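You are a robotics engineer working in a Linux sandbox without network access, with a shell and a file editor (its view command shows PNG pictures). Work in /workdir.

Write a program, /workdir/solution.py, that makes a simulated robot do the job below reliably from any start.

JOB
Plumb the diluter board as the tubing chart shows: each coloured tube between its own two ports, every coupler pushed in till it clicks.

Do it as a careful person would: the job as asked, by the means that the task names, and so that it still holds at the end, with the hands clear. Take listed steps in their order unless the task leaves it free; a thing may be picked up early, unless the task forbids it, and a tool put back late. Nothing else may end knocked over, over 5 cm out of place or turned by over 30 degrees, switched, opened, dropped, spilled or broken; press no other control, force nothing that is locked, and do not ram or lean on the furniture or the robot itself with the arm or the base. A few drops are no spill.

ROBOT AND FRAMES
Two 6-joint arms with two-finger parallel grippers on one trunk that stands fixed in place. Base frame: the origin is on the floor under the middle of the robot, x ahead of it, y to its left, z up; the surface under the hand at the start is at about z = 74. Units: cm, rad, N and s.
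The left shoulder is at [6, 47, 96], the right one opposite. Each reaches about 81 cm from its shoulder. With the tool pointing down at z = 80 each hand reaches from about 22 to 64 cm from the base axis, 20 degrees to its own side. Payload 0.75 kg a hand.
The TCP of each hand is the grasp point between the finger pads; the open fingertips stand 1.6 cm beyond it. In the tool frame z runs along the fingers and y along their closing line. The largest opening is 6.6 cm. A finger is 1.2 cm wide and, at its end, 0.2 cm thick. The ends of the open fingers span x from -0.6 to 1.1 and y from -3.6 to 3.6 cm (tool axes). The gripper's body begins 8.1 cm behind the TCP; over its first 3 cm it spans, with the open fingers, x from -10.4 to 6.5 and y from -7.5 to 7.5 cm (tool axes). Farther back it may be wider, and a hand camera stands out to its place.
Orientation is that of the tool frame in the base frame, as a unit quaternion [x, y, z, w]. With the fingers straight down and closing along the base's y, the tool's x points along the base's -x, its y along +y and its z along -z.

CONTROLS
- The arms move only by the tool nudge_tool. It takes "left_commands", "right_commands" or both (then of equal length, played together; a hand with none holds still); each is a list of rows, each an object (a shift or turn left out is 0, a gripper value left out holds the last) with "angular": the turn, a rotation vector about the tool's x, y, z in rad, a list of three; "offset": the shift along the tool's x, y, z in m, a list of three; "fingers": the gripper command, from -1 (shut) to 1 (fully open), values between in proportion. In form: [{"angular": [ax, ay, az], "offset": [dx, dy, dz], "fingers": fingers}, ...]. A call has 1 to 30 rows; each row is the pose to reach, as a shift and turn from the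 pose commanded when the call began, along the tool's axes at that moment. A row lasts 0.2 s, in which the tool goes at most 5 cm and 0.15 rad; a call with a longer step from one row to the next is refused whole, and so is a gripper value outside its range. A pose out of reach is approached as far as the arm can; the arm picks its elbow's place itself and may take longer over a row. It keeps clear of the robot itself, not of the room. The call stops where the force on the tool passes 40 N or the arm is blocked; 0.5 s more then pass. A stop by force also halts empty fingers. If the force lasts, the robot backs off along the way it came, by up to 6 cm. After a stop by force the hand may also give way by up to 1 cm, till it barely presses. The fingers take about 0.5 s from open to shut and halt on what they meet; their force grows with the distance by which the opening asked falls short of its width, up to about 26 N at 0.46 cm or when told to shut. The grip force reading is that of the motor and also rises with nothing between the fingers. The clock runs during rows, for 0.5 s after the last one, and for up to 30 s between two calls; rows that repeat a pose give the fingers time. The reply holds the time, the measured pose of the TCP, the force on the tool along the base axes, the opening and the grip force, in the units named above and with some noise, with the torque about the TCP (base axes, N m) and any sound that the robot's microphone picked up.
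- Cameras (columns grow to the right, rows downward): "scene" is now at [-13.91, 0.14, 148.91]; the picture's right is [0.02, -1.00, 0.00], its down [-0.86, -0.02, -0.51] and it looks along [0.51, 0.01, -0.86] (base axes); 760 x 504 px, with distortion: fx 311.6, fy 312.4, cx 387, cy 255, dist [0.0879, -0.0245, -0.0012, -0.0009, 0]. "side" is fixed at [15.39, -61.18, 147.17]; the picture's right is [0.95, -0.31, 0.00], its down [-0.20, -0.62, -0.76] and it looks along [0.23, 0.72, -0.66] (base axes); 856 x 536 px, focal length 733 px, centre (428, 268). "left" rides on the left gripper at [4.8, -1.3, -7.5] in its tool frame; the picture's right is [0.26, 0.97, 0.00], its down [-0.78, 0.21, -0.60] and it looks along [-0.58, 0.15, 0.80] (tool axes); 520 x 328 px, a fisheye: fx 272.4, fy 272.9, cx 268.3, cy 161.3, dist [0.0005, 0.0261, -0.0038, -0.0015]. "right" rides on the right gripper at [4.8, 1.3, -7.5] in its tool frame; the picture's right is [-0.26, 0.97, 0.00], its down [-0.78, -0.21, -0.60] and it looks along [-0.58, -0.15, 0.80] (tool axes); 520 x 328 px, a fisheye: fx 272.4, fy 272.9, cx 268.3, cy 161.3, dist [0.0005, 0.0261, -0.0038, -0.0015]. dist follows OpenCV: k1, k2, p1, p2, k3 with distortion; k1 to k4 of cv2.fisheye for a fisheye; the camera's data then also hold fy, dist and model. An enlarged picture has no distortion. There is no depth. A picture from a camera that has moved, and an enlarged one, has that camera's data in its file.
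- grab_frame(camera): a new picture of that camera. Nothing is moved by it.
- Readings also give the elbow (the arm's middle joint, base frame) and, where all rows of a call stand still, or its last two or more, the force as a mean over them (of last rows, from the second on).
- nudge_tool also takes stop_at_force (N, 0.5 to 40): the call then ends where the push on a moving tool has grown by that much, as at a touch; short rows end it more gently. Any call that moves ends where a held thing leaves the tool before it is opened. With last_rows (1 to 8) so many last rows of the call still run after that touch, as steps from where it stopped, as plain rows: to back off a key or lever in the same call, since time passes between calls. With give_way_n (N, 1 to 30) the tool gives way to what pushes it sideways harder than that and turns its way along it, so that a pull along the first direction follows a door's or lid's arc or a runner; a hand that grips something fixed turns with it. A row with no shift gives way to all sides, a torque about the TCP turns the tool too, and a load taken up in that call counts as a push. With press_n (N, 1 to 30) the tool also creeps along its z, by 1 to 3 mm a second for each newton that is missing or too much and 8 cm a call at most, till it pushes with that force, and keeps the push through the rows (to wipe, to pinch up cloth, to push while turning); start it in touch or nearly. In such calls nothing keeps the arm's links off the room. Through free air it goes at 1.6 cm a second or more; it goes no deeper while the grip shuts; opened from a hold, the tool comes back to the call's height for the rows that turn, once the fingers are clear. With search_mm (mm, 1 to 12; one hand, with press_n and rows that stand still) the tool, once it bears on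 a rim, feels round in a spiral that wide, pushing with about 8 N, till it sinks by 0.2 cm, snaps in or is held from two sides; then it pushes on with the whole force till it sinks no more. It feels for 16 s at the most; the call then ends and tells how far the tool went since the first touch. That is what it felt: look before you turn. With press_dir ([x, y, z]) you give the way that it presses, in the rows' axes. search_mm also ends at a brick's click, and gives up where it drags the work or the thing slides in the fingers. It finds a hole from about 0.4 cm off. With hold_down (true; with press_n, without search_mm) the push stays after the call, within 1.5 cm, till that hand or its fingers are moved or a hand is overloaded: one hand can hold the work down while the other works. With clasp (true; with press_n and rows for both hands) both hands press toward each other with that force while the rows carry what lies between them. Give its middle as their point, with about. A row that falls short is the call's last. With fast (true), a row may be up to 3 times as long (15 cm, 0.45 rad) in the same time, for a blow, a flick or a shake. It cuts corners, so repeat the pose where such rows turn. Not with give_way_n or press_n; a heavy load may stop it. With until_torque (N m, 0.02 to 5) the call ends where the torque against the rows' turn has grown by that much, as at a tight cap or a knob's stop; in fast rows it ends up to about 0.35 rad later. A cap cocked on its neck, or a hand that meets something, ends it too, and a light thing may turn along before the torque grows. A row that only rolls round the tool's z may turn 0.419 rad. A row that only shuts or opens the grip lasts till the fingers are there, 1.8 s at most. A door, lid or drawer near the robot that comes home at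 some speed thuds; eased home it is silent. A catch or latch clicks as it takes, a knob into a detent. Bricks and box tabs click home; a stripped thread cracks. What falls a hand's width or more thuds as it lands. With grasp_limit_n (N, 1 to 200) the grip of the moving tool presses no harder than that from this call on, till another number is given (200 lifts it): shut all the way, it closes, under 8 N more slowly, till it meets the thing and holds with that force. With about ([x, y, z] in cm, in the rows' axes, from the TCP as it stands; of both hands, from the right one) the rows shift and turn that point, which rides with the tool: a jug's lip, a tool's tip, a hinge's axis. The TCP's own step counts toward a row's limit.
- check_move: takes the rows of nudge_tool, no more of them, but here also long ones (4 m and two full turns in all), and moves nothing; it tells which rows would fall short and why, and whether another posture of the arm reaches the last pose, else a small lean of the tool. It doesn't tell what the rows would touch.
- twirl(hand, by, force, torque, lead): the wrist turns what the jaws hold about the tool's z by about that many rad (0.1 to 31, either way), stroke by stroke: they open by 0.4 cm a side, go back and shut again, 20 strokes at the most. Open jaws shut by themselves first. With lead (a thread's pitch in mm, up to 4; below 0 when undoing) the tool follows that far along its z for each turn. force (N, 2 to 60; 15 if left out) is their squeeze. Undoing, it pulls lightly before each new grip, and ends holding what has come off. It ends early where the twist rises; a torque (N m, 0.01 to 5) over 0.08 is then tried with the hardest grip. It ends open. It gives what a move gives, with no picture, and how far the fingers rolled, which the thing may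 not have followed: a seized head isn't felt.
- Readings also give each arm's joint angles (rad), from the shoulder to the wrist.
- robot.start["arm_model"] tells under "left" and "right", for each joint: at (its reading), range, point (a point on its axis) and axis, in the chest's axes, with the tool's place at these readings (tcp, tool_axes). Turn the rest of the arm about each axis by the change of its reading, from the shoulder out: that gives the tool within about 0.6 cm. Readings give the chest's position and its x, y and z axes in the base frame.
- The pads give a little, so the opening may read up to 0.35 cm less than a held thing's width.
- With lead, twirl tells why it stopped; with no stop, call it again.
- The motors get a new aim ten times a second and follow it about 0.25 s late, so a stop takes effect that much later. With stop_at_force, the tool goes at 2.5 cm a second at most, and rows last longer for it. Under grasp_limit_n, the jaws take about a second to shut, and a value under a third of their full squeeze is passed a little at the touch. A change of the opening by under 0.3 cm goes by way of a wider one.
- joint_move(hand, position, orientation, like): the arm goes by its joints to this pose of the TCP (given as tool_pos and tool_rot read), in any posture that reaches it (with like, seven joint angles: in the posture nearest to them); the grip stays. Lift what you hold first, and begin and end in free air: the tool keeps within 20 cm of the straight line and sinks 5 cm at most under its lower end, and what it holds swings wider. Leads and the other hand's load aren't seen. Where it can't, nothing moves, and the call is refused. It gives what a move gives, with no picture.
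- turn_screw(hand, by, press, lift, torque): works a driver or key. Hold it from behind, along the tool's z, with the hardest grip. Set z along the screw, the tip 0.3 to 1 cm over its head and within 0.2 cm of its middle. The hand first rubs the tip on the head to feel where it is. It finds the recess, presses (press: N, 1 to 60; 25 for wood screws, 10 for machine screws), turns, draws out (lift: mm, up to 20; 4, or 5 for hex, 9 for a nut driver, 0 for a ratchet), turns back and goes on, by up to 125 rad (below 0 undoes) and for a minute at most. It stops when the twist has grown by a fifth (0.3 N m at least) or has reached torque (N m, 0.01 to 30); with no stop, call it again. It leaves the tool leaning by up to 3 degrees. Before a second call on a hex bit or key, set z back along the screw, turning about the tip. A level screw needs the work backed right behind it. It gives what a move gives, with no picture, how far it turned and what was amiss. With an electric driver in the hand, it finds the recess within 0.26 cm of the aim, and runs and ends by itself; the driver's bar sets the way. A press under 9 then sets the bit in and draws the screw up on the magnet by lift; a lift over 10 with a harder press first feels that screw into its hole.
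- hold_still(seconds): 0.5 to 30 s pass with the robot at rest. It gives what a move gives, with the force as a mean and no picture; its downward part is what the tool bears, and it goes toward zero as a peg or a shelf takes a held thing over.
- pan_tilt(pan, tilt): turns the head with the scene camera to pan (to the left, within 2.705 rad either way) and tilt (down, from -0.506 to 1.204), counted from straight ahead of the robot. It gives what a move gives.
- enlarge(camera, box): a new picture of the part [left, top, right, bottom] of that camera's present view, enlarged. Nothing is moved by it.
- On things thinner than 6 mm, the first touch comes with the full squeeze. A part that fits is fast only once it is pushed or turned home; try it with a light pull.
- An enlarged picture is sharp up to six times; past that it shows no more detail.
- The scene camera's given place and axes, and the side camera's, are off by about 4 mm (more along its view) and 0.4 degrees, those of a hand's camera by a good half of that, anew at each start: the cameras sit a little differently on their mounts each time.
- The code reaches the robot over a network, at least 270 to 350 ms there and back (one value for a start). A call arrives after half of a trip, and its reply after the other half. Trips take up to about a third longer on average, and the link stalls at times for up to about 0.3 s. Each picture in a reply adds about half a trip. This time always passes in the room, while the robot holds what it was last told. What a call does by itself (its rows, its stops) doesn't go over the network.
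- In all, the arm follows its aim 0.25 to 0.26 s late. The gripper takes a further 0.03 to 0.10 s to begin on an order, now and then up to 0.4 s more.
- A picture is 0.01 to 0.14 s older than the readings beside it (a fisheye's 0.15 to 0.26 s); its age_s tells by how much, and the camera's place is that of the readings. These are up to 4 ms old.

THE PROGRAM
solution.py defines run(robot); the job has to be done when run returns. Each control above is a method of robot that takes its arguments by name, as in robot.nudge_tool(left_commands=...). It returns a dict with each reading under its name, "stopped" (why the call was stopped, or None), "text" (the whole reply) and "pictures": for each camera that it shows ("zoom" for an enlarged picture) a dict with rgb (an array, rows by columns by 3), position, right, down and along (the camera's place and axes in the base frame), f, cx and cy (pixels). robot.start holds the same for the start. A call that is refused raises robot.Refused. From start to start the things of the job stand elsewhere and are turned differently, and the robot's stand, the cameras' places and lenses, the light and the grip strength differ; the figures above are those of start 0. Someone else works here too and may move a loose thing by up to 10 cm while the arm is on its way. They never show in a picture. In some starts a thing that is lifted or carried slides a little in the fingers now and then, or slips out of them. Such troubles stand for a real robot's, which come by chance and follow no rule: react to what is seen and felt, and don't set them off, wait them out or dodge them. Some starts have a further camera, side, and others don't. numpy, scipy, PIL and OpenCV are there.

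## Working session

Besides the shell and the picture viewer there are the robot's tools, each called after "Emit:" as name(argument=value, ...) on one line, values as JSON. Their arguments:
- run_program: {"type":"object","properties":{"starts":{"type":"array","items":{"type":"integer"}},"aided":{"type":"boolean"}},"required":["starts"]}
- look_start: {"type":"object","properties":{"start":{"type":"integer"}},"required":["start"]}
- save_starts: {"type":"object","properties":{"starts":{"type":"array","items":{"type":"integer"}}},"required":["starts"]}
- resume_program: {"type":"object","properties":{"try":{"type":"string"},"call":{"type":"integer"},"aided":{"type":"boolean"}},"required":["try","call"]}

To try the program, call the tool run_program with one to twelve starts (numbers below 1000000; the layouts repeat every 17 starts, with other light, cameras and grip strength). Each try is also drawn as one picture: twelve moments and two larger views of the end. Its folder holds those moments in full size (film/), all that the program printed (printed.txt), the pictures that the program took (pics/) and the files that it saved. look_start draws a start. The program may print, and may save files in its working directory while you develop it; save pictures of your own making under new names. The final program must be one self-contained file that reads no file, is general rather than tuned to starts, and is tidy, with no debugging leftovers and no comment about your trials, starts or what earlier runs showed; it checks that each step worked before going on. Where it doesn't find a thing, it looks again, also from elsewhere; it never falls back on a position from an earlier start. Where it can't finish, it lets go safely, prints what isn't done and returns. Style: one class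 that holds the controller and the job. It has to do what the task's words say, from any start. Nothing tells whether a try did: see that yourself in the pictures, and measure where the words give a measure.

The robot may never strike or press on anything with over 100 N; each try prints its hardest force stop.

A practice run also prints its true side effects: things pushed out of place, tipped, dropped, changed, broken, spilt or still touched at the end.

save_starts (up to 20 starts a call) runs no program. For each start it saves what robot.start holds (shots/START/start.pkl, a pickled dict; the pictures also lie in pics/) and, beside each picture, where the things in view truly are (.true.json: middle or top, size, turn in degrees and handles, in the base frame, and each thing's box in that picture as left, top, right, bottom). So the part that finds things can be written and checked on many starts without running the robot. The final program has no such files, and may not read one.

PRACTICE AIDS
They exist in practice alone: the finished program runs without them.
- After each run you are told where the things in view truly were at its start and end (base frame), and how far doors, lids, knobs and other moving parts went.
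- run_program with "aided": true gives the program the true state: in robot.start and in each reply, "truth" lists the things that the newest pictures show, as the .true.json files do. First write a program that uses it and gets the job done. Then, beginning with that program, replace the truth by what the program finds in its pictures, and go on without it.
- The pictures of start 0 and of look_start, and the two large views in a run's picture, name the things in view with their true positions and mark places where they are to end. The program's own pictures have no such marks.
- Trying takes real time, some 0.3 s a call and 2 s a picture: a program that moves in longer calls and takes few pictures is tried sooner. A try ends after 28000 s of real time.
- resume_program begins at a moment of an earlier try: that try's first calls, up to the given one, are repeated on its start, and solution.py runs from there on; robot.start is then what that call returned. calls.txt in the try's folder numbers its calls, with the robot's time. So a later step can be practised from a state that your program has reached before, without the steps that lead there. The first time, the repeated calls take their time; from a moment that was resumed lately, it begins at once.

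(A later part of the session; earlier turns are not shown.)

```bash
cd /workdir && cat src/b_vision.py
```

```text
# ---------------------------------------------------------------- looking

HUES = {"blue": 220, "green": 139, "red": 2, "yellow": 47}
COLOURS = (*HUES, "black")


def ramp(values, zero, one):
    return np.clip((values - zero) / (one - zero), 0, 1)


def grey_cast(rgb):
    """The colour that this camera gives to the grey things that fill most of its view."""
    pixels = cv2.blur(rgb.astype(np.float32), (5, 5))[::4, ::4].reshape(-1, 3)
    pixels = pixels[(pixels.min(axis=1) > 35) & (pixels.max(axis=1) < 245)]
    return np.median(pixels / pixels.mean(axis=1, keepdims=True), axis=0)


def develop(shot, place, cast=None):
    """An enlarged picture, taken from this place, with its colour cast taken out."""
    cast = grey_cast(shot["rgb"]) if cast is None else cast
    rgb = cv2.GaussianBlur((shot["rgb"] / cast / 255).astype(np.float32), (0, 0), 0.7)
    return {"rgb": rgb, "hsv": cv2.cvtColor(rgb, cv2.COLOR_RGB2HSV), "cast": cast,
            "shade": np.log(rgb.mean(axis=2) + 0.03),
            "eye": place[:3, 3], "view": inverse(place),
            "f": shot["f"], "cx": shot["cx"], "cy": shot["cy"]}


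def disc(radius):
    return cv2.getStructuringElement(cv2.MORPH_ELLIPSE, (2 * int(radius) + 1,) * 2)


def likeness(picture, colour, depth):
    """For each pixel, from 0 to 1, how much it looks like a tube of this colour at this depth."""
    hue, saturation, value = cv2.split(picture["hsv"])
    if colour in HUES:
        off_hue = np.abs((hue - HUES[colour] + 180) % 360 - 180)
        slack = 10 if colour == "yellow" else 24
        return ramp(off_hue, slack, slack / 2) * ramp(saturation, 0.3, 0.5)
    span = 2 * int(2.2 * picture["f"] / depth) + 1
    around = cv2.morphologyEx(cv2.medianBlur(value, 5), cv2.MORPH_CLOSE,
                              np.ones((span, span), np.uint8))
    dark = ramp(value / (around + 0.01), 0.72, 0.45)
    dark = cv2.morphologyEx(dark, cv2.MORPH_CLOSE, disc(max(1, 0.15 * picture["f"] / depth)))
    return dark * ramp(saturation * value / (around + 0.01), 0.25, 0.12)


def cover(picture, bodies):
    """A mask of what these convex bodies, each a set of points, hide in the picture."""
    mask = np.zeros(picture["shade"].shape, np.uint8)
    for points in bodies:
        pixels = np.clip(project(picture, points), -9999, 9999).astype(np.int32)
        cv2.fillConvexPoly(mask, cv2.convexHull(pixels), 1)
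    return mask.astype(np.float32)


def scattered(spread, count):
    return np.random.default_rng(0).uniform(-1, 1, (int(count), len(spread))) * spread


def climb(score, trials, step, rounds=10):
    """The best parameters, and their score, found by scattering ever closer round the best."""
    random = np.random.default_rng(0)
    for _ in range(rounds):
        best = trials[np.argsort(-score(trials))[:8]]
        scatter = random.normal(size=(len(best), 40, len(step))) * step
        trials = np.concatenate([best, (best[:, None] + scatter).reshape(-1, len(step))])
        step = step * 0.8
    scores = score(trials)
    return trials[scores.argmax()], float(scores.max())


def fit_edges(picture, outline, start, spread, reach, hidden=None):
    """Lay a model's outline on the picture's edges, keeping within spread of start.

    outline(parameters) gives points and their outward directions. Returns the parameters and
    the share of the points in view that ended on an edge."""
    spread = np.asarray(spread, float)
    parameters = np.array(start, float)
    height, width = picture["shade"].shape
    for window in np.geomspace(max(reach, 2.5), 2.5, 6):
        points, outward = outline(parameters)
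        pixels = project(picture, points)
        normals = unit(project(picture, points + 0.01 * outward) - pixels)
        steps = np.arange(-np.ceil(window) - 1, np.ceil(window) + 1.1, 0.25)
        across = pixels[:, None] + steps[:, None] * normals[:, None]
        sideways = normals[:, None, ::-1] * [1, -1]
        profile = sum(sample(picture["rgb"], across + side * sideways) for side in (-1.5, 0, 1.5))
        slope = np.linalg.norm(profile[:, 8:] - profile[:, :-8], axis=2)
        slope /= profile.mean(axis=(1, 2))[:, None] + 0.15
        steps = steps[4:-4]
        peak = (slope * np.exp(-0.5 * (steps / window) ** 2)).argmax(axis=1)
        strength = slope[np.arange(len(peak)), peak]
        crest = np.maximum(slope - 0.6 * strength[:, None], 0)
        crest *= np.abs(steps - steps[peak][:, None]) < 2
        misses = (crest * steps).sum(axis=1) / (crest.sum(axis=1) + 1e-9)
        seen = ((pixels > 2) & (pixels < [width - 3, height - 3])).all(axis=1)
        if hidden is not None:
            seen &= sample(hidden, pixels[None])[0] < 0.5
        trust = seen * ramp(strength, 0.06, 0.3)
        gradient = np.column_stack([
            ((project(picture, outline(parameters + nudge)[0]) - pixels) * normals).sum(axis=1)
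            for nudge in np.diag(spread * 1e-3)]) * 1e3
        change = np.zeros(len(spread))
        for scale in (window, window / 2, window / 4):
            weights = 2 * trust / (1 + ((misses - gradient @ change) / scale) ** 2) ** 2
            change = np.linalg.solve(
                gradient.T * weights @ gradient + np.eye(len(spread)),
                gradient.T @ (weights * misses) - (parameters - start) / spread)
        parameters = parameters + change * spread
    on_edge = (np.abs(misses - gradient @ change) < 1.2) & (trust > 0.2)
    return parameters, on_edge.sum() / max(seen.sum(), 0.4 * len(seen))


# A coupler's profile, as (place along its axis, radius).
BARREL, STEM, TIP = 0.74, 0.32, 2.1
FRONT_RIM = np.array([(0.62, BARREL), (0.7, 0.66)])
REAR_RIM = np.array([(-1.7, BARREL), (-TIP, 0.49)])
TIP_RIM = np.array([(1.8, STEM), (TIP, 0.17)])


def silhouette(eye, centres, axis, stem=False):
    """Points on the outlines of couplers seen from eye, and the outward direction at each."""
    to_eye = eye - centres
    along = (to_eye * axis).sum(axis=-1, keepdims=True)
    away = np.maximum(np.linalg.norm(to_eye - along * axis, axis=-1, keepdims=True), 1.5)
    sideways = np.cross(axis, to_eye) / away
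    lengthways = axis * np.linalg.norm(to_eye, axis=-1, keepdims=True) / away
    sides = [(place, BARREL) for place in np.linspace(-1.6, 0.55, 12)]
    ends = [(FRONT_RIM, 1, (0.4, 0.46, 0.52, 0.58)), (REAR_RIM, -1, (0.37, 0.44))]
    if stem:
        sides += [(place, STEM) for place in np.linspace(1.1, 1.7, 4)]
        ends += [(FRONT_RIM, 1, (0.05, 0.15, 0.25, 0.63)), (TIP_RIM, 1, (0.03, 0.09))]
    points, outward = [], []
    for place, radius in sides:
        for sign in (1, -1):
            points.append(centres + place * axis
                          + sign * sideways * radius / np.sqrt(1 - (radius / away) ** 2))
            outward.append(sign * sideways)
    for rim, end, offsets in ends:
        for offset in offsets:
            bulge = np.sqrt(rim[:, 1] ** 2 - offset ** 2) * np.sign(end * (rim[:, 0] - along))
            places = along + (rim[:, 0] - along) * away / (away - bulge)
            place = end * (end * places).max(axis=-1, keepdims=True)
            for sign in (1, -1):
                points.append(centres + place * axis + sign * offset * sideways)
                outward.append(end * lengthways)
    return np.stack(points, axis=-2), np.stack(outward, axis=-2)


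def coupler_scores(picture, like, centres, axis, gap, hidden=None):
    """How well couplers at these places match the likeness image: 1 at best, 0 for no match."""
    def look(points):
        pixels = project(picture, points)
        seen = 1 if hidden is None else 1 - sample(hidden, pixels)
        return sample(like, pixels) * seen + 0.3 * (1 - seen)

    points, outward = silhouette(picture["eye"], centres, axis)
    contrast = look(points - gap * outward) - look(points + gap * outward)
    spine = look(centres[:, None] + np.array([-3.0, -2.5, -1.5, -0.7, 0.1, 1.7])[:, None]
                 * axis[:, None])
    return 0.7 * contrast.mean(axis=1) + spine @ [0.075, 0.075, 0.05, 0.05, 0.05, -0.15]


def edge_scores(picture, centres, axis, gap, hidden):
    """How much the picture changes across the outlines of couplers at these places, up to 1."""
    points, outward = silhouette(picture["eye"], centres, axis, stem=True)
    inside, outside = (sample(picture["rgb"], project(picture, points + side * outward))
                       for side in (-gap, gap))
    change = np.linalg.norm(inside - outside, axis=-1) / ((inside + outside).mean(axis=-1) + 0.1)
    seen = 1 - sample(hidden, project(picture, points))
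    return (np.tanh(4 * change) * seen + 0.5 * (1 - seen)).mean(axis=1)


def fit_coupler(picture, colour, centre, axis, reach, lean, hidden, pinch=None):
    """Find a coupler within reach (cm) and lean (rad) of a guess in a close picture.

    pinch is the closing line of the fingers if they hold it. Returns its centre and axis, how
    well its colour matches and how much of its outline lies on edges, both from 0 to 1."""
    depth = distance(centre, picture["eye"])
    like = likeness(picture, colour, depth)
    sideways = np.cross(axis, centre - picture["eye"]) if pinch is None else pinch
    shifts = axes(sideways, centre - picture["eye"])
    tilts = axes(axis, sideways)[:, :2]
    spread = np.array([min(reach, 2.0), reach, reach, lean, lean])
    step, slack = np.array([0.4, 0.15, 0.15, 0.08, 0.1]), np.array([0.6, 0.2, 0.2, 0.1, 0.15])
    if pinch is not None:
        spread[2:4] = step[2:4] = slack[2:4] = 0.03, 0.015

    def placed(parameters):
        return (centre + parameters[..., :3] @ shifts.T,
                unit(axis + parameters[..., 3:] @ tilts.T))

    def score(gap, edges):
        return lambda trials: (
            coupler_scores(picture, like, *placed(trials), max(gap, 0.1), hidden)
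            + (edges and edges * edge_scores(picture, *placed(trials), gap, hidden))
            - 0.02 * ((trials / spread) ** 2).sum(axis=1))

    def outline(parameters):
        return silhouette(picture["eye"], *placed(parameters), stem=True)

    rough, _ = climb(score(0.25, 0), scattered(spread, 400 + 1500 * reach ** 2), step, 6)
    near = np.concatenate([guess + scattered(step * 1.5, 1500) for guess in (rough, 0 * rough)])
    rough, _ = climb(score(0.07, 2), near, step / 2, 8)
    rough, _ = climb(score(0.035, 3), rough[None], step / 4, 6)
    fits = []
    for tilt in (0, 0.1, -0.1):
        fits.append(fit_edges(picture, outline, rough + [0, 0, 0, 0, tilt], slack,
                              0.06 * picture["f"] / depth, hidden))
        if fits[-1][1] > 0.9:
            break
    fine, on_edge = max(fits, key=lambda fit: fit[1])
    match = coupler_scores(picture, like, *placed(fine[None]), 0.12, hidden)[0]
    return *placed(fine), match, on_edge


def circle(radius, count):
    angles = np.arange(count) * 2 * np.pi / count
    return radius * np.column_stack([np.cos(angles), np.sin(angles), np.zeros(count)])


def ring_scores(picture, centres):
    """How much darker than the block round it a port's ring at each of these places would be."""
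    def shade(radius):
        return sample(picture["shade"], project(picture, centres[:, None] + circle(radius, 16)))

    return np.tanh(2 * (shade(1.02) - shade(0.66))).mean(axis=1)


def fit_port(picture, centre, reach, hidden=None):
    """Find a port's ring within reach of a guess. Returns its centre and how sure that is."""
    frame = axes(centre - picture["eye"], UP)
    spread = np.array([0.7, 1, 1]) * reach
    trials = scattered(spread, 400 + 2500 * reach ** 2)
    rough, match = climb(
        lambda trials: (ring_scores(picture, centre + trials @ frame.T)
                        - 0.03 * ((trials / spread) ** 2).sum(axis=1)),
        trials, np.array([0.06, 0.1, 0.5]))
    rim = circle(1, 64)
    ray = frame[:, 2]
    wall = RING_HEIGHT * (rim @ ray < 0)[:, None]

    def outline(parameters):
        tilt = turn([*parameters[3:], 0])
        return (centre + frame @ parameters[:3] + (RING_RADIUS * rim - wall * UP) @ tilt.T,
                unit(np.cross(ray, np.cross(UP, rim) @ tilt.T)))

    fine, on_edge = fit_edges(picture, outline, [*rough, 0, 0], [0.2, 0.2, 1.0, 0.06, 0.06],
                              0.1 * picture["f"] / distance(centre, picture["eye"]), hidden)
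    return centre + frame @ fine[:3], turn([*fine[3:], 0]) @ UP, match, on_edge


def board_pose(parameters):
    return pose_of([parameters[0], parameters[1], 0], turn([0, 0, parameters[2]]))


def find_board(picture):
    """The board's pose, from the pattern of its ten rings, and how clearly they show."""
    cell = 0.25
    xs, ys = np.arange(25, 80, cell), np.arange(-45, 45, cell)
    grid = np.stack(np.meshgrid(xs, ys, [PORT_Z], indexing="ij"), axis=-1)[:, :, 0]
    rings = np.stack([ring_scores(picture, row) for row in grid]).astype(np.float32)

    def score(trials):
        places = (trials[:, :1] + 1j * trials[:, 1:2]
                  + np.exp(1j * trials[:, 2:]) * (PORT_XY @ [1, 1j]))
        cells = np.stack([places.imag - ys[0], places.real - xs[0]], axis=-1) / cell
        return sample(rings, cells).mean(axis=1)

    peaks = np.argwhere((rings == cv2.dilate(rings, disc(4))) & (rings > 0.25))
    peaks = peaks[np.argsort(-rings[tuple(peaks.T)])[:80]]
    if len(peaks) < 5:
        return np.eye(4), 0.0
    trials = np.array([[*(grid[tuple(peak)][:2] - turn([0, 0, yaw])[:2, :2] @ port), yaw]
                       for peak in peaks for port in PORT_XY[4:8]
                       for yaw in np.arange(-0.6, 0.61, 0.02)])
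    best, match = climb(score, trials, np.array([0.15, 0.15, 0.01]))
    return board_pose(best), match


def finger_points(opening, sign, back, x, y):
    """Points of a finger, back from its end: x from -1 to 1 across it, y from 0 to 1 outward."""
    back, x, y = np.broadcast_arrays(back, x, y)
    thickness = (1 - y) * 0.088 * back + y * (0.17 + 0.29 * back)
    return np.stack([x * (0.55 + 0.27 * back), sign * (opening / 2 + thickness), 1.6 - back], axis=-1)


def finger_cover(picture, tool, opening):
    corners = np.meshgrid([0, 6.0], [-1, 1], [0, 1])
    return cover(picture, [carry(tool, finger_points(opening, sign, *corners).reshape(-1, 3))
                           for sign in (1, -1)])


def fit_fingers(picture, tool, opening):
    """How far the fingers seem to lie from their place, in tool axes, and how sure that is."""
    back, across = np.linspace(0.15, 1.6, 10), np.linspace(-0.75, 0.75, 10)
    points = np.concatenate([finger_points(opening, sign, *edge) for sign in (1, -1)
                             for edge in ((back, 1, 1), (back, -1, 0), (0, across, 0))])
    outward = np.repeat(unit([direction for sign in (1, -1) for direction in
                              ((1, 0.3 * sign, 0.8), (0, -sign, 0), (0, -sign, 0))]), 10, axis=0)

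    def score(trials):
        outside, inside = (sample(picture["shade"], project(
            picture, carry(tool, points + gap * outward + trials[:, None]))) for gap in (0.1, -0.1))
        return np.tanh(2 * (outside - inside)).mean(axis=1)

    rough, _ = climb(score, scattered([1, 1, 1], 4000), np.full(3, 0.1))
    return fit_edges(picture, lambda shift: (carry(tool, points + shift), outward @ tool[:3, :3].T),
                     rough, np.full(3, 0.3), 0.06 * picture["f"] / 10)


def thick_spots(like, radius, count):
    """Pixels in the middle of the thickest patches of a likeness image, the thickest first."""
    mean = cv2.GaussianBlur(like, (0, 0), 0.6 * radius)
    spots = np.argwhere((mean == cv2.dilate(mean, disc(2 * radius))) & (mean > 0.35))
    kept = []
    for spot in spots[np.argsort(-mean[tuple(spots.T)])][:50 * count]:
        if len(kept) < count and all(distance(spot[::-1], other) > 2 * radius for other in kept):
            kept.append(spot[::-1].astype(float))
    return kept


def read_chart(picture, board):
    """The two ports of each colour, as the dots on the chart behind the board show; or None."""
    hue, saturation, _ = cv2.split(cv2.blur(picture["hsv"], (5, 5)))
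    field = (np.abs(hue - 42) < 14) & (saturation > 0.14) & (saturation < 0.42)
    field = field * (1 - cover(picture, [carry(board, [(x, y, z) for x in (-60, 9) for y in (-40, 40)
                                                       for z in (TABLE_Z, 75.5)])]))
    field = cv2.morphologyEx(field.astype(np.uint8), cv2.MORPH_OPEN, disc(2))
    contours, _ = cv2.findContours(field, cv2.RETR_EXTERNAL, cv2.CHAIN_APPROX_SIMPLE)
    if not contours:
        return None
    sheet = cv2.fillConvexPoly(np.zeros(field.shape, np.float32),
                               cv2.convexHull(max(contours, key=cv2.contourArea)), 1)
    depth = distance(carry(board, [18, 0, 87]), picture["eye"])
    dots = [dot for colour in COLOURS for dot in
            thick_spots(likeness(picture, colour, depth) * sheet, 0.7 * picture["f"] / depth, 2)]
    if len(dots) != len(PORTS):
        return None
    dots, pattern = np.array(dots), -PORT_XY[:, ::-1]
    scaled = [(points - points.mean(axis=0)) / points.std(axis=0) * pattern.std(axis=0)
              for points in (dots, pattern)]
    _, order = linear_sum_assignment(cdist(*scaled, "sqeuclidean"))
    mapping, _ = cv2.findHomography(dots, pattern[order])
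    if mapping is None or np.abs(
            cv2.perspectiveTransform(dots[None], mapping)[0] - pattern[order]).max() > 1.2:
        return None
    names = np.array(list(PORTS))[order].reshape(-1, 2).tolist()
    return dict(zip(COLOURS, names))


def floor_under(board, point):
    return PLATE_Z if (np.abs(carry(inverse(board), point)[:2]) < [7.7, 21.5]).all() else TABLE_Z


def resting_height(axis):
    """How high a coupler's centre is above what it lies or stands on."""
    sink = np.abs(axis[..., 2])
    return np.maximum(TIP * sink, 0.6 * sink + BARREL * np.sqrt(1 - sink ** 2))


def resting_coupler(picture, like, board, pixel, outward_from=None):
    """The coupler that best explains a thick patch of the overview, and its score.

    It lies flat, or stands on its tip if its tube arches over from the port outward_from."""
    below = at_height(picture, pixel, 76.0)
    floor = floor_under(board, below)

    def placed(trials):
        heading, dip = trials[..., 2], np.clip(trials[..., 3], 0, 1.5)
        axis = np.stack([np.cos(heading) * np.cos(dip), np.sin(heading) * np.cos(dip),
                         -np.sin(dip)], axis=-1)
        height = floor + resting_height(axis) - 0.7 * axis[..., 2]
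        return at_height(picture, pixel + trials[..., :2], height[..., None]) + 0.7 * axis, axis

    def score(trials):
        centres, axis = placed(trials)
        if outward_from is None:
            oddness = np.abs(axis[:, 2])
        else:
            usual = 0.6 * unit((centres - outward_from) * [1, 1, 0]) - 0.8 * UP
            oddness = 0.5 * np.linalg.norm(axis - usual, axis=1)
        end_on = ramp(np.abs(axis @ sight(picture, pixel)), 0.9, 1.0)
        return coupler_scores(picture, like, centres, axis, 0.2) - 0.15 * oddness - 0.3 * end_on

    scale = picture["f"] / distance(picture["eye"], below)
    trials = np.random.default_rng(0).uniform([-0.5 * scale, -0.5 * scale, -np.pi, -0.5],
                                              [0.5 * scale, 0.5 * scale, np.pi, 1.4], (1000, 4))
    best, match = climb(score, trials, np.array([0.15 * scale, 0.15 * scale, 0.15, 0.15]), 8)
    return placed(best), match
```

```bash
cd /workdir && cat src/c_plan.py && sed -n 1,330p src/d_job.py
```

```text
# ---------------------------------------------------------------- shapes and ways

GRIP_ANGLE = np.radians(52)     # between the fingers and a coupler that is to be plugged in
FINGER_CORNER = np.array([0.55, 0.0, 1.6])
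HELD_WIDTH, PICK_OPENING, WIDE_OPENING = 1.3, 2.7, 5.0
SEATED_Z, HOVER_Z = 78.85, 82.5
STANDOFF = 0.65                 # of a tube's length: how far a loose end stands from an upright one
DECK_X, DECK_Z = 18.3, 83.0

# The board's parts, as (x from, x to, y from, y to, top).
BOARD_PARTS = np.array(
    [(-8.2, 8.2, -21.8, 21.8, PLATE_Z), (-5.5, 5.2, 17.3, 20.7, PORT_Z),
     (-5.5, 5.2, -20.7, -17.3, PORT_Z), (3.2, 6.4, -4.6, 4.6, 78.4),
     (-5.4, -3.4, -12.0, 12.0, 77.3), (-5.3, -3.5, -8.9, -7.1, 79.2),
     (-0.5, 0.5, 20.7, 23.0, 77.2), (-0.5, 0.5, -23.0, -20.7, 77.2)]
    + [(x - 2.0, x + 1.4, y - 1.5, y + 1.5, PORT_Z) for x, y in PORT_XY if abs(y) < 15])
KNOB = (-4.4, -8.0)


def box_points(low, high, spacing=1.5):
    """Points all over the surface of a box."""
    lines = [np.linspace(a, b, int(np.ceil((b - a) / spacing)) + 1) for a, b in zip(low, high)]
    points = np.stack(np.meshgrid(*lines), axis=-1).reshape(-1, 3)
    return points[((points == low) | (points == high)).any(axis=1)]


@functools.cache
def gripper_points(opening):
    """The surface of a gripper, its cameras and its wrist, in the tool frame."""
    grid = np.meshgrid([0, 0.5, 1, 1.6, 2.4, 3.4, 4.5, 5.6, 6.8, 8], [-1, 0, 1], [0, 1])
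    fingers = [finger_points(opening, sign, *grid).reshape(-1, 3) for sign in (1, -1)]
    return np.concatenate(fingers + [
        box_points((-3.5, -7.5, -10.4), (2.6, 7.5, -8.0)),
        box_points((3.0, -2.4, -11.0), (6.3, 2.4, -7.0)),
        box_points((-11.2, -2.2, -13.8), (-5.0, 2.2, -9.6), 2.1),
        box_points((-3.5, -3.5, -23.0), (3.5, 3.5, -11.0), 2.4)])


@functools.cache
def gripper_tree(opening):
    return cKDTree(gripper_points(opening))


def solid_gaps(points, parts):
    """How far points in the board's frame are from the table, the chart and these parts."""
    x, y, z = np.moveaxis(points, -1, 0)
    gaps = np.minimum(z - TABLE_Z, 11.5 + 0.35 * (z - TABLE_Z) - x)
    low = z < parts[:, 4].max() + 2
    x, y, z = x[low, None], y[low, None], z[low, None]
    beyond = np.stack([np.maximum(parts[:, 0] - x, x - parts[:, 1]),
                       np.maximum(parts[:, 2] - y, y - parts[:, 3]), z - parts[:, 4]])
    outside = np.linalg.norm(np.maximum(beyond, 0), axis=0) + np.minimum(beyond.max(axis=0), 0)
    gaps[low] = np.minimum(gaps[low], outside.min(axis=1))
    return gaps


def arch(first, second, length):
    """Points along a tube whose couplers' centres are this far apart when it lies straight."""
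    part = np.linspace(0, 1, 25)[:, None]
    (start, leave), (end, arrive) = [(centre - TIP * axis, -axis) for centre, axis in (first, second)]
    for handle in np.arange(1.0, length):
        curve = ((1 - part) ** 3 * start + 3 * (1 - part) ** 2 * part * (start + handle * leave)
                 + 3 * (1 - part) * part ** 2 * (end + handle * arrive) + part ** 3 * end)
        if np.linalg.norm(np.diff(curve, axis=0), axis=1).sum() > length - 2 * TIP:
            break
    return curve


def grasp_pose(centre, axis, inward, angle=GRIP_ANGLE):
    """The tool's pose on a coupler, the fingers coming in along inward, at angle to its axis.

    The fingers' ends stay well behind the barrel's front, which has to reach the port."""
    rotation = axes(np.cos(angle) * axis + np.sin(angle) * inward, axis)
    standing = ramp(abs(axis[2]), 0.2, 0.6)
    lowest = max(np.cos(angle), 0) * 2 * FINGER_CORNER[0] + 1.2 * abs(rotation[2, 1]) * (1 - standing)
    depth = 0.57 - lowest + 0.25 * standing
    return pose_of(centre - 0.15 * axis + depth * inward - rotation @ FINGER_CORNER, rotation)


def backed_off(grasp, back):
    """The pose from which the fingers slide onto a coupler."""
    return shifted(grasp, back * unit(UP - 2 * grasp[:3, 2]))


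def posed(held, centre, axis, inward):
    """The tool's pose that has the held coupler at this place, the fingers coming along inward."""
    rotation = axes(axis, inward) @ axes(held[1], UP).T
    return pose_of(centre - rotation @ held[0], rotation)


def moved(pose, coupler):
    return carry(pose, coupler[0]), pose[:3, :3] @ coupler[1]


def standing_at(place, port):
    """A loose coupler that stands on its tip at this place, its tube arching over from the port."""
    axis = 0.6 * unit((place - port) * [1, 1, 0]) - 0.8 * UP
    return np.array([*place[:2], TABLE_Z + resting_height(axis)]), axis


def along_line(stops, count):
    """Evenly spaced points on the line through these stops."""
    run = np.concatenate([[0], np.cumsum(np.linalg.norm(np.diff(stops, axis=0), axis=1) + 1e-6)])
    marks = np.linspace(0, run[-1], count)
    return np.column_stack([np.interp(marks, run, column) for column in np.transpose(stops)])


def swing_onto(direction, goal):
    """The least turn, as a rotation vector, that takes one direction onto another."""
    normal = np.cross(direction, goal)
    return normal / max(np.linalg.norm(normal), 1e-9) * angle_between(direction, goal)


def tilt_and_yaw(start, end):
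    """The turn from one pose to another, as a tilt (a level rotation vector) and then a yaw."""
    rotation = end[:3, :3] @ start[:3, :3].T
    tilt = swing_onto(rotation[2], UP)
    return tilt, heading_of(rotation @ turn(tilt)[0])


def carrying(start, point, stops, tilt, yaw, timing):
    """Tool poses that take a point of the tool by the stops, while it tilts and yaws.

    timing gives the shares of the way at which tilting, then yawing, begin and end."""
    stops = np.array([carry(start, point), *stops])
    rate = np.linalg.norm(tilt) / (timing[1] - timing[0]) + abs(yaw) / (timing[3] - timing[2])
    count = int(max(np.linalg.norm(np.diff(stops, axis=0), axis=1).sum() / 2, rate / 0.09)) + 2
    path = []
    for share, place in zip(np.linspace(0, 1, count), along_line(stops, count)):
        rotation = (turn(UP * yaw * ramp(share, *timing[2:]))
                    @ turn(tilt * ramp(share, *timing[:2])) @ start[:3, :3])
        path.append(pose_of(place - rotation @ point, rotation))
    return path[1:]


def trailed(loose, stops, length, standoff):
    """Where a tube's loose end comes to rest when the other goes by the stops.

    standoff is the share of the tube's length that the ends are then apart at the most."""
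    loose = loose[:2]
    for share, held in zip(np.linspace(0, 1, 40), along_line(stops, 40)[:, :2]):
        reach = length * (1 - (1 - standoff) * ramp(share, 0, 0.5))
        loose = held + unit(loose - held) * np.clip(distance(loose, held), 0.85 * reach, reach)
    return np.array([*loose, TABLE_Z + BARREL])


# ---------------------------------------------------------------- the job

TIMINGS = ((0.05, 0.55, 0.35, 1.0), (0.05, 0.95, 0.05, 0.95), (0.45, 1.0, 0.0, 0.6))
SHIFT_ANGLES = np.radians([52, 70, 90, 115])
SHIFT_COST = 2.5
TRIES_PER_TUBE = 7


class Plumber:
    """Finds the board, the chart and the tubes, and plugs the couplers in one at a time.

    Places are those that the scene camera sees; drift is what each arm's readings add to them.
    A held coupler is given in the tool frame.
    """

    def __init__(self, robot):
        self.robot = robot
        self.readings = dict(robot.start)
        self.lenses = robot.start["pictures"]
        self.drift = {hand: np.zeros(3) for hand in SIDE}
        self.lead = {hand: np.zeros(6) for hand in SIDE}
        self.mount = {hand: inverse(self.tool(hand)) @ camera_pose(self.lenses[hand])
                      for hand in SIDE}
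        self.cast = {}
        self.head = None
        self.board = None
        self.chart = {}
        self.seated = {}
        self.loose = {colour: [] for colour in COLOURS}
        self.lying = {colour: np.zeros((0, 3)) for colour in COLOURS}
        self.length = dict.fromkeys(COLOURS, 24.0)
        self.held = None
        self.clicks = 0
        self.failures = []

    # ------------------------------------------------------------ moving

    def call(self, control, **arguments):
        reply = getattr(self.robot, control)(**arguments)
        self.readings.update(reply)
        self.clicks += "snap" in reply["text"]
        return reply

    def tool(self, hand):
        return pose_of(self.readings[f"{hand}_tool_pos"] - self.drift[hand],
                       Rotation.from_quat(self.readings[f"{hand}_tool_rot"]).as_matrix())

    def opening(self, hand):
        return self.readings[f"{hand}_grip_width"]

    def joints(self, hand, pose):
        return joints_for(hand, shifted(pose, self.drift[hand]))

    def drive(self, hand, targets, opening=None, loads=None):
        """Take the joints through the targets, each led by its lag. False if the arm was stopped.

        loads, one for each target, lead the joints further so that the tool bears on something."""
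        here = self.joints(hand, self.tool(hand))
        aims, lead = [here + self.lead[hand]], np.clip(self.lead[hand], -PLAY, PLAY)
        for before, target in zip([here, *targets], targets):
            lead = np.where(np.abs(target - before) > 8e-4, np.sign(target - before) * PLAY, lead)
            aims.append(target + lead)
        if loads is not None:
            aims[1:] = aims[1:] + loads
        origin, *stops = [tool_at(hand, aim) for aim in aims]
        poses = [pose for a, b in zip([origin, *stops], stops) for pose in straight(a, b, 4.8, 0.12)]
        while poses:
            steps = list(itertools.takewhile(lambda step: np.linalg.norm(rotvec_of(step)) < 2.0,
                                             [inverse(origin) @ pose for pose in poses[:30]]))
            rows = [{"offset": list(step[:3, 3] / 100), "angular": list(rotvec_of(step))}
                    for step in steps]
            if opening is not None:
                rows[0]["fingers"] = opening / 3.3 - 1
            try:
                stopped = self.call("nudge_tool", **{f"{hand}_commands": rows})["stopped"]
            except self.robot.Refused:
                stopped = True
            if stopped:
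                self.lead[hand] = np.zeros(6)
                return False
            origin, poses = poses[len(rows) - 1], poses[len(rows):]
        self.lead[hand] = lead if loads is None else aims[-1] - self.joints(hand, self.tool(hand))
        return True

    def follow(self, hand, path, opening=None):
        return self.drive(hand, [self.joints(hand, pose) for pose in path], opening)

    def slide(self, hand, shift):
        """A straight move. False if it was stopped."""
        return self.follow(hand, straight(self.tool(hand), shifted(self.tool(hand), shift), 1.2))

    def ease(self, hand, goal, onward, within, opening=None):
        """Bring the tool to within this distance of the goal. False if it can't get there.

        Each joint runs up to the goal the way in which it will go on, so that its friction is
        the same every time, and what is left over is made up for in the next run-up."""
        path = straight(self.tool(hand), shifted(goal, -0.5 * onward), 1.2)
        if self.strain(hand, [*path, goal], slack=0.09) == np.inf:
            return False
        target = self.joints(hand, goal)
        step = self.joints(hand, shifted(goal, 0.5 * onward)) - target
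        run_up = np.copysign(np.maximum(np.abs(step), 0.004), step)
        way = [self.joints(hand, pose) for pose in path[:-1]]
        for _ in range(4):
            way += [target - share * run_up for share in (1, 1, 0.65, 0.3, 0, 0)]
            if not self.drive(hand, way, opening):
                return False
            miss, way = distance(self.tool(hand)[:3, 3], goal[:3, 3]), []
            if miss < within:
                break
        return miss < 1.0

    def push(self, hand, shift, forces):
        """Shift the held coupler, then make its tip bear with each of these forces in turn."""
        tool = self.tool(hand)
        targets = [self.joints(hand, pose) for pose in straight(tool, shifted(tool, shift), 0.2)]
        loads = yielding(hand, targets[-1], self.held[0] + TIP * self.held[1],
                         [np.zeros(3)] * len(targets) + list(forces))
        return self.drive(hand, targets + targets[-1:] * len(forces), loads=loads)

    def grip(self, hand, opening):
        self.call("nudge_tool", **{f"{hand}_commands": [{"fingers": opening / 3.3 - 1}]})

    def travel(self, hand, goal, opening=WIDE_OPENING):
        """Take the empty hand to a pose by its joints, over whatever is in the way."""
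        first, last = self.joints(hand, self.tool(hand)), self.joints(hand, goal)
        count = int(np.abs(last - first).max() / 0.09) + 12
        shares = np.linspace(0, 1, count)[1:, None]
        tubes, ways = self.arches(), []
        for hop, wait in ((0, 0), (0.15, 0), (0.2, 0.15), (0.35, 0.2), (0.5, 0.25)):
            joints = first + (last - first) * ramp(shares, wait, 1 - wait)
            joints[:, 1:2] -= hop * ramp(np.minimum(shares, 1 - shares), 0, 0.25)
            path = [shifted(tool_at(hand, row), -self.drift[hand]) for row in joints]
            crowding = self.crowding(hand, path[1:-1], opening, tubes, room=2.0)
            ways.append((min(crowding, 100 - 2 * hop) + hop, path))
            if crowding == 0:
                break
        return self.follow(hand, min(ways, key=lambda way: way[0])[1], opening)

    def park(self, hand):
        """Take the hand out of the scene camera's view of the table."""
        goal = pose_of([28, 45 * SIDE[hand], 102], axes(-UP, level(np.pi)))
        for _ in range(3):
            if distance(self.tool(hand)[:3, 3], goal[:3, 3]) < 5 or self.travel(hand, goal):
                return
            self.slide(hand, 4 * UP)

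    # ------------------------------------------------------------ looking

    def look(self, camera, place, points):
        """An enlarged picture of these points by a camera that is now at this place."""
        lens = self.lenses[camera]
        local = unit(carry(inverse(place), points))
        off_axis = np.arccos(local[:, 2:])
        radius = off_axis if lens.get("model") == "fisheye" else np.tan(off_axis)
        pixels = unit(local[:, :2] + 1e-9) * radius * lens["f"] + [lens["cx"], lens["cy"]]
        size = np.array(lens["rgb"].shape[1::-1])
        low = np.clip(pixels.min(axis=0), 0, size - 60)
        high = np.clip(pixels.max(axis=0), low + 60, size)
        shot = self.call("enlarge", camera=camera,
                         box=[int(edge) for edge in (*low, *high)])["pictures"]["zoom"]
        picture = develop(shot, place, self.cast.get(camera))
        self.cast[camera] = picture["cast"]
        return picture

    def hand_look(self, hand, points, margin):
        """A picture of these points by the hand's camera, and a mask of the fingers in it."""
        place = self.tool(hand) @ self.mount[hand]
        corners = np.array([(x, y, 0) for x in (-1, 1) for y in (-1, 1)]) @ place[:3, :3].T
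        around = np.reshape(points, (-1, 1, 3)) + margin * corners
        picture = self.look(hand, place, around.reshape(-1, 3))
        return picture, finger_cover(picture, self.tool(hand), self.opening(hand))

    def aim_head(self, pan, tilt):
        self.call("pan_tilt", pan=pan, tilt=tilt)
        self.head = camera_pose(self.call("grab_frame", camera="scene")["pictures"]["scene"])

    def scene_look(self, frame, xs, ys, zs):
        return self.look("scene", self.head, carry(frame, list(itertools.product(xs, ys, zs))))

    def find_board_and_chart(self):
        for pan, tilt in ((0, 0.85), (0.15, 0.75), (-0.15, 0.95), (0, 0.7)):
            self.cast.pop("scene", None)
            self.aim_head(pan, tilt)
            board, match = find_board(self.scene_look(np.eye(4), (28, 72), (-40, 40), [TABLE_Z]))
            if match > 0.3:
                self.board = board
                self.chart = read_chart(self.scene_look(board, [17], (-32, 32), (70, 104)), board)
                if self.chart:
                    return True
        return False

    def port(self, name, z=PORT_Z):
        return carry(self.board, [*PORTS[name], z])

    def calibrate(self, hand):
        """Set the hand's camera by its fingers, and the arm's drift by two rings on the board."""
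        rings = [self.port(name) for name, (_, y) in PORTS.items() if y * SIDE[hand] > 15]
        middle = np.mean(rings, axis=0)
        toward = heading_of(middle - shoulder(hand))
        fingers_seen = False
        for height, swing in ((7, 0), (9, 0.4), (6, -0.4), (11, 0)):
            self.travel(hand, pose_of(middle + height * UP + 1.5 * level(toward + swing),
                                      axes(-UP, -level(toward + swing))), 3.6)
            if not fingers_seen:
                tool = self.tool(hand)
                picture, _ = self.hand_look(hand, carry(tool, [0, 0, 0.5]), 4.0)
                shift, on_edge = fit_fingers(picture, tool, self.opening(hand))
                fingers_seen = on_edge > 0.6
                self.mount[hand] = shifted(self.mount[hand], -shift * fingers_seen)
            picture, hidden = self.hand_look(hand, rings, 5.0)
            guess, _ = climb(lambda trials: sum(ring_scores(picture, ring + trials) for ring in rings),
                             scattered([4, 4, 3], 20000), np.full(3, 0.15))
            fits = [fit_port(picture, ring + guess, 0.6, hidden) for ring in rings]
            if fingers_seen and all(match > 0.3 and on_edge > 0.6 for *_, match, on_edge in fits):
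                self.drift[hand] += np.mean([fit[0] for fit in fits], axis=0) - middle
                return True
        return False

    def anchor(self, colour):
        """The centre of this tube's coupler that is already plugged in, or None."""
        ports = [name for name in self.chart[colour] if name in self.seated]
        return self.port(ports[0], SEATED_Z) if ports else None

    def open_ports(self, colour):
        return [name for name in self.chart[colour] if name not in self.seated]

    def on_board(self, points):
        return (np.abs(carry(inverse(self.board), points)[..., :2] - [2, 0]) < [10.6, 23]).all(axis=-1)

    def survey(self):
        """Find every loose coupler and tube in a fresh overview."""
        picture = self.scene_look(self.board, (-31, 16), (-42, 29), [TABLE_Z])
        depth = distance(self.board[:3, 3] + TABLE_Z * UP, picture["eye"]) - 6
        table = cover(picture, [carry(self.board, list(itertools.product(
            (-33, 11), (-42, 29), [TABLE_Z])))])
        fittings = cover(picture, [carry(self.board, [*place, z] + circle(1.1, 12))
                                   for place in (*PORT_XY, KNOB) for z in (PORT_Z, 79)])
        for colour in COLOURS:
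            wanted = len(self.open_ports(colour))
            self.loose[colour], self.lying[colour] = [], np.zeros((0, 3))
            if not wanted:
                continue
            anchor = self.anchor(colour)
            like = likeness(picture, colour, depth) * table
            if colour == "black":
                like = like * (1 - fittings)
            found = [resting_coupler(picture, like, self.board, pixel, anchor)
                     for pixel in thick_spots(like, 0.7 * picture["f"] / depth, 16)]
            for coupler, match in sorted(found, key=lambda item: -item[1]):
                others = [centre for centre, _ in self.loose[colour]]
                if (match > 0.6 and len(others) < wanted
                        and all(5 < distance(coupler[0], other) < 45 for other in others)
                        and (anchor is None or 3 < angle_between(
                            coupler[0] - picture["eye"], anchor - picture["eye"]) * depth
                            < self.length[colour] + 3)):
                    self.loose[colour].append(coupler)
            if anchor is None:
                pixels = np.argwhere(cv2.erode(like, np.ones((2, 2))) > 0.7)[::3, ::-1]
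                points = at_height(picture, pixels.reshape(-1, 2), 74.5)
                self.lying[colour] = points[~self.on_board(points)]
            if len(self.loose[colour]) == 2:
                span = distance(self.loose[colour][0][0], self.loose[colour][1][0])
                self.length[colour] = max(self.length[colour], span)

    # ------------------------------------------------------------ planning

    def strain(self, hand, poses, slack=0.0):
        """A cost for nearness to the joints' limits; infinite where the arm can't follow."""
        joints = np.array([self.joints(hand, pose) for pose in poses])
        margins = np.minimum(joints - JOINTS_LOW, JOINTS_HIGH - joints)
        if margins.min() < -slack or np.abs(np.diff(joints, axis=0)).max(initial=0) > 0.6:
            return np.inf
        return 2 * float(ramp(margins, 0.35, 0).max(axis=0).sum())

    def arches(self, in_hand=None):
        """Points along the tubes that rise from the board, but only a stub of the one in hand."""
        points = [np.zeros((0, 3))]
        for colour, names in self.chart.items():
            ends = [(self.port(name, SEATED_Z), -UP) for name in names if name in self.seated]
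            if len(ends) == 1 and colour != in_hand:
                ends += self.loose[colour][:1]
            if len(ends) == 2:
                points.append(arch(*ends, self.length[colour]))
            elif ends:
                points.append(ends[0][0] + np.outer(np.arange(2.5, 8), UP))
        return np.concatenate(points)

    def crowding(self, hand, poses, opening, tubes, held=None, room=1.0):
        """A cost for the hand's nearness to things; infinite where it would hit a solid one."""
        if self.board is None:
            return 0.0 if min(pose[2, 3] for pose in poses) > 92 else np.inf
        body = gripper_points(opening)
        if held is not None:
            body = np.concatenate([body, held[0] + np.outer([0.7, 1.5, TIP + 0.2], held[1])])
        wanted = room * np.clip(0.25 * (1.6 - body[:, 2]), 0.15, 1.5) + (room - 1)
        points = np.array([carry(pose, body) for pose in poses])
        plugs = [(x - 0.8, x + 0.8, y - 0.8, y + 0.8, SEATED_Z + TIP + 0.3)
                 for x, y in (PORTS[name] for name in self.seated)]
        gaps = solid_gaps(carry(inverse(self.board), points), np.array([*BOARD_PARTS, *plugs]))
        deck = np.maximum(points[..., 0] + self.drift[hand][0] - DECK_X, points[..., 2] - DECK_Z)
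        gaps = np.minimum(gaps, deck)
        if gaps.min() < 0:
            return np.inf
        cost = 4 * float(ramp(gaps / wanted, 1, 0).max())
        if len(tubes):
            near = gripper_tree(opening).query([carry(inverse(pose), tubes) for pose in poses],
                                               distance_upper_bound=3)[0]
            stiffness = 0.4 + ramp(tubes[:, 2], 86, 81)
            cost += float((ramp(near, 0.8 + 0.7 * room, 0.5) * stiffness).sum(axis=1).max())
        return cost

    def snagging(self, colour, grasp):
        """A cost for other tubes that the fingers would meet or catch in this grasp."""
        others = carry(inverse(grasp), np.concatenate(
            [points for other, points in self.lying.items() if other != colour]))
        if not len(others):
            return 0.0
        near = min(gripper_tree(width).query(others)[0].min() for width in (HELD_WIDTH, PICK_OPENING))
        return 9 * float(ramp(near, 0.9, 0.2))

    def distrust(self, pose):
        """A cost for each time that picking or plugging has failed in about this pose."""
        return 2.5 * sum(distance(failed[:3, 3], pose[:3, 3]) < 2
                         and angle_between(failed[:3, 2], pose[:3, 2]) < 0.3
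                         for failed in self.failures)

    def stranding(self, end):
```

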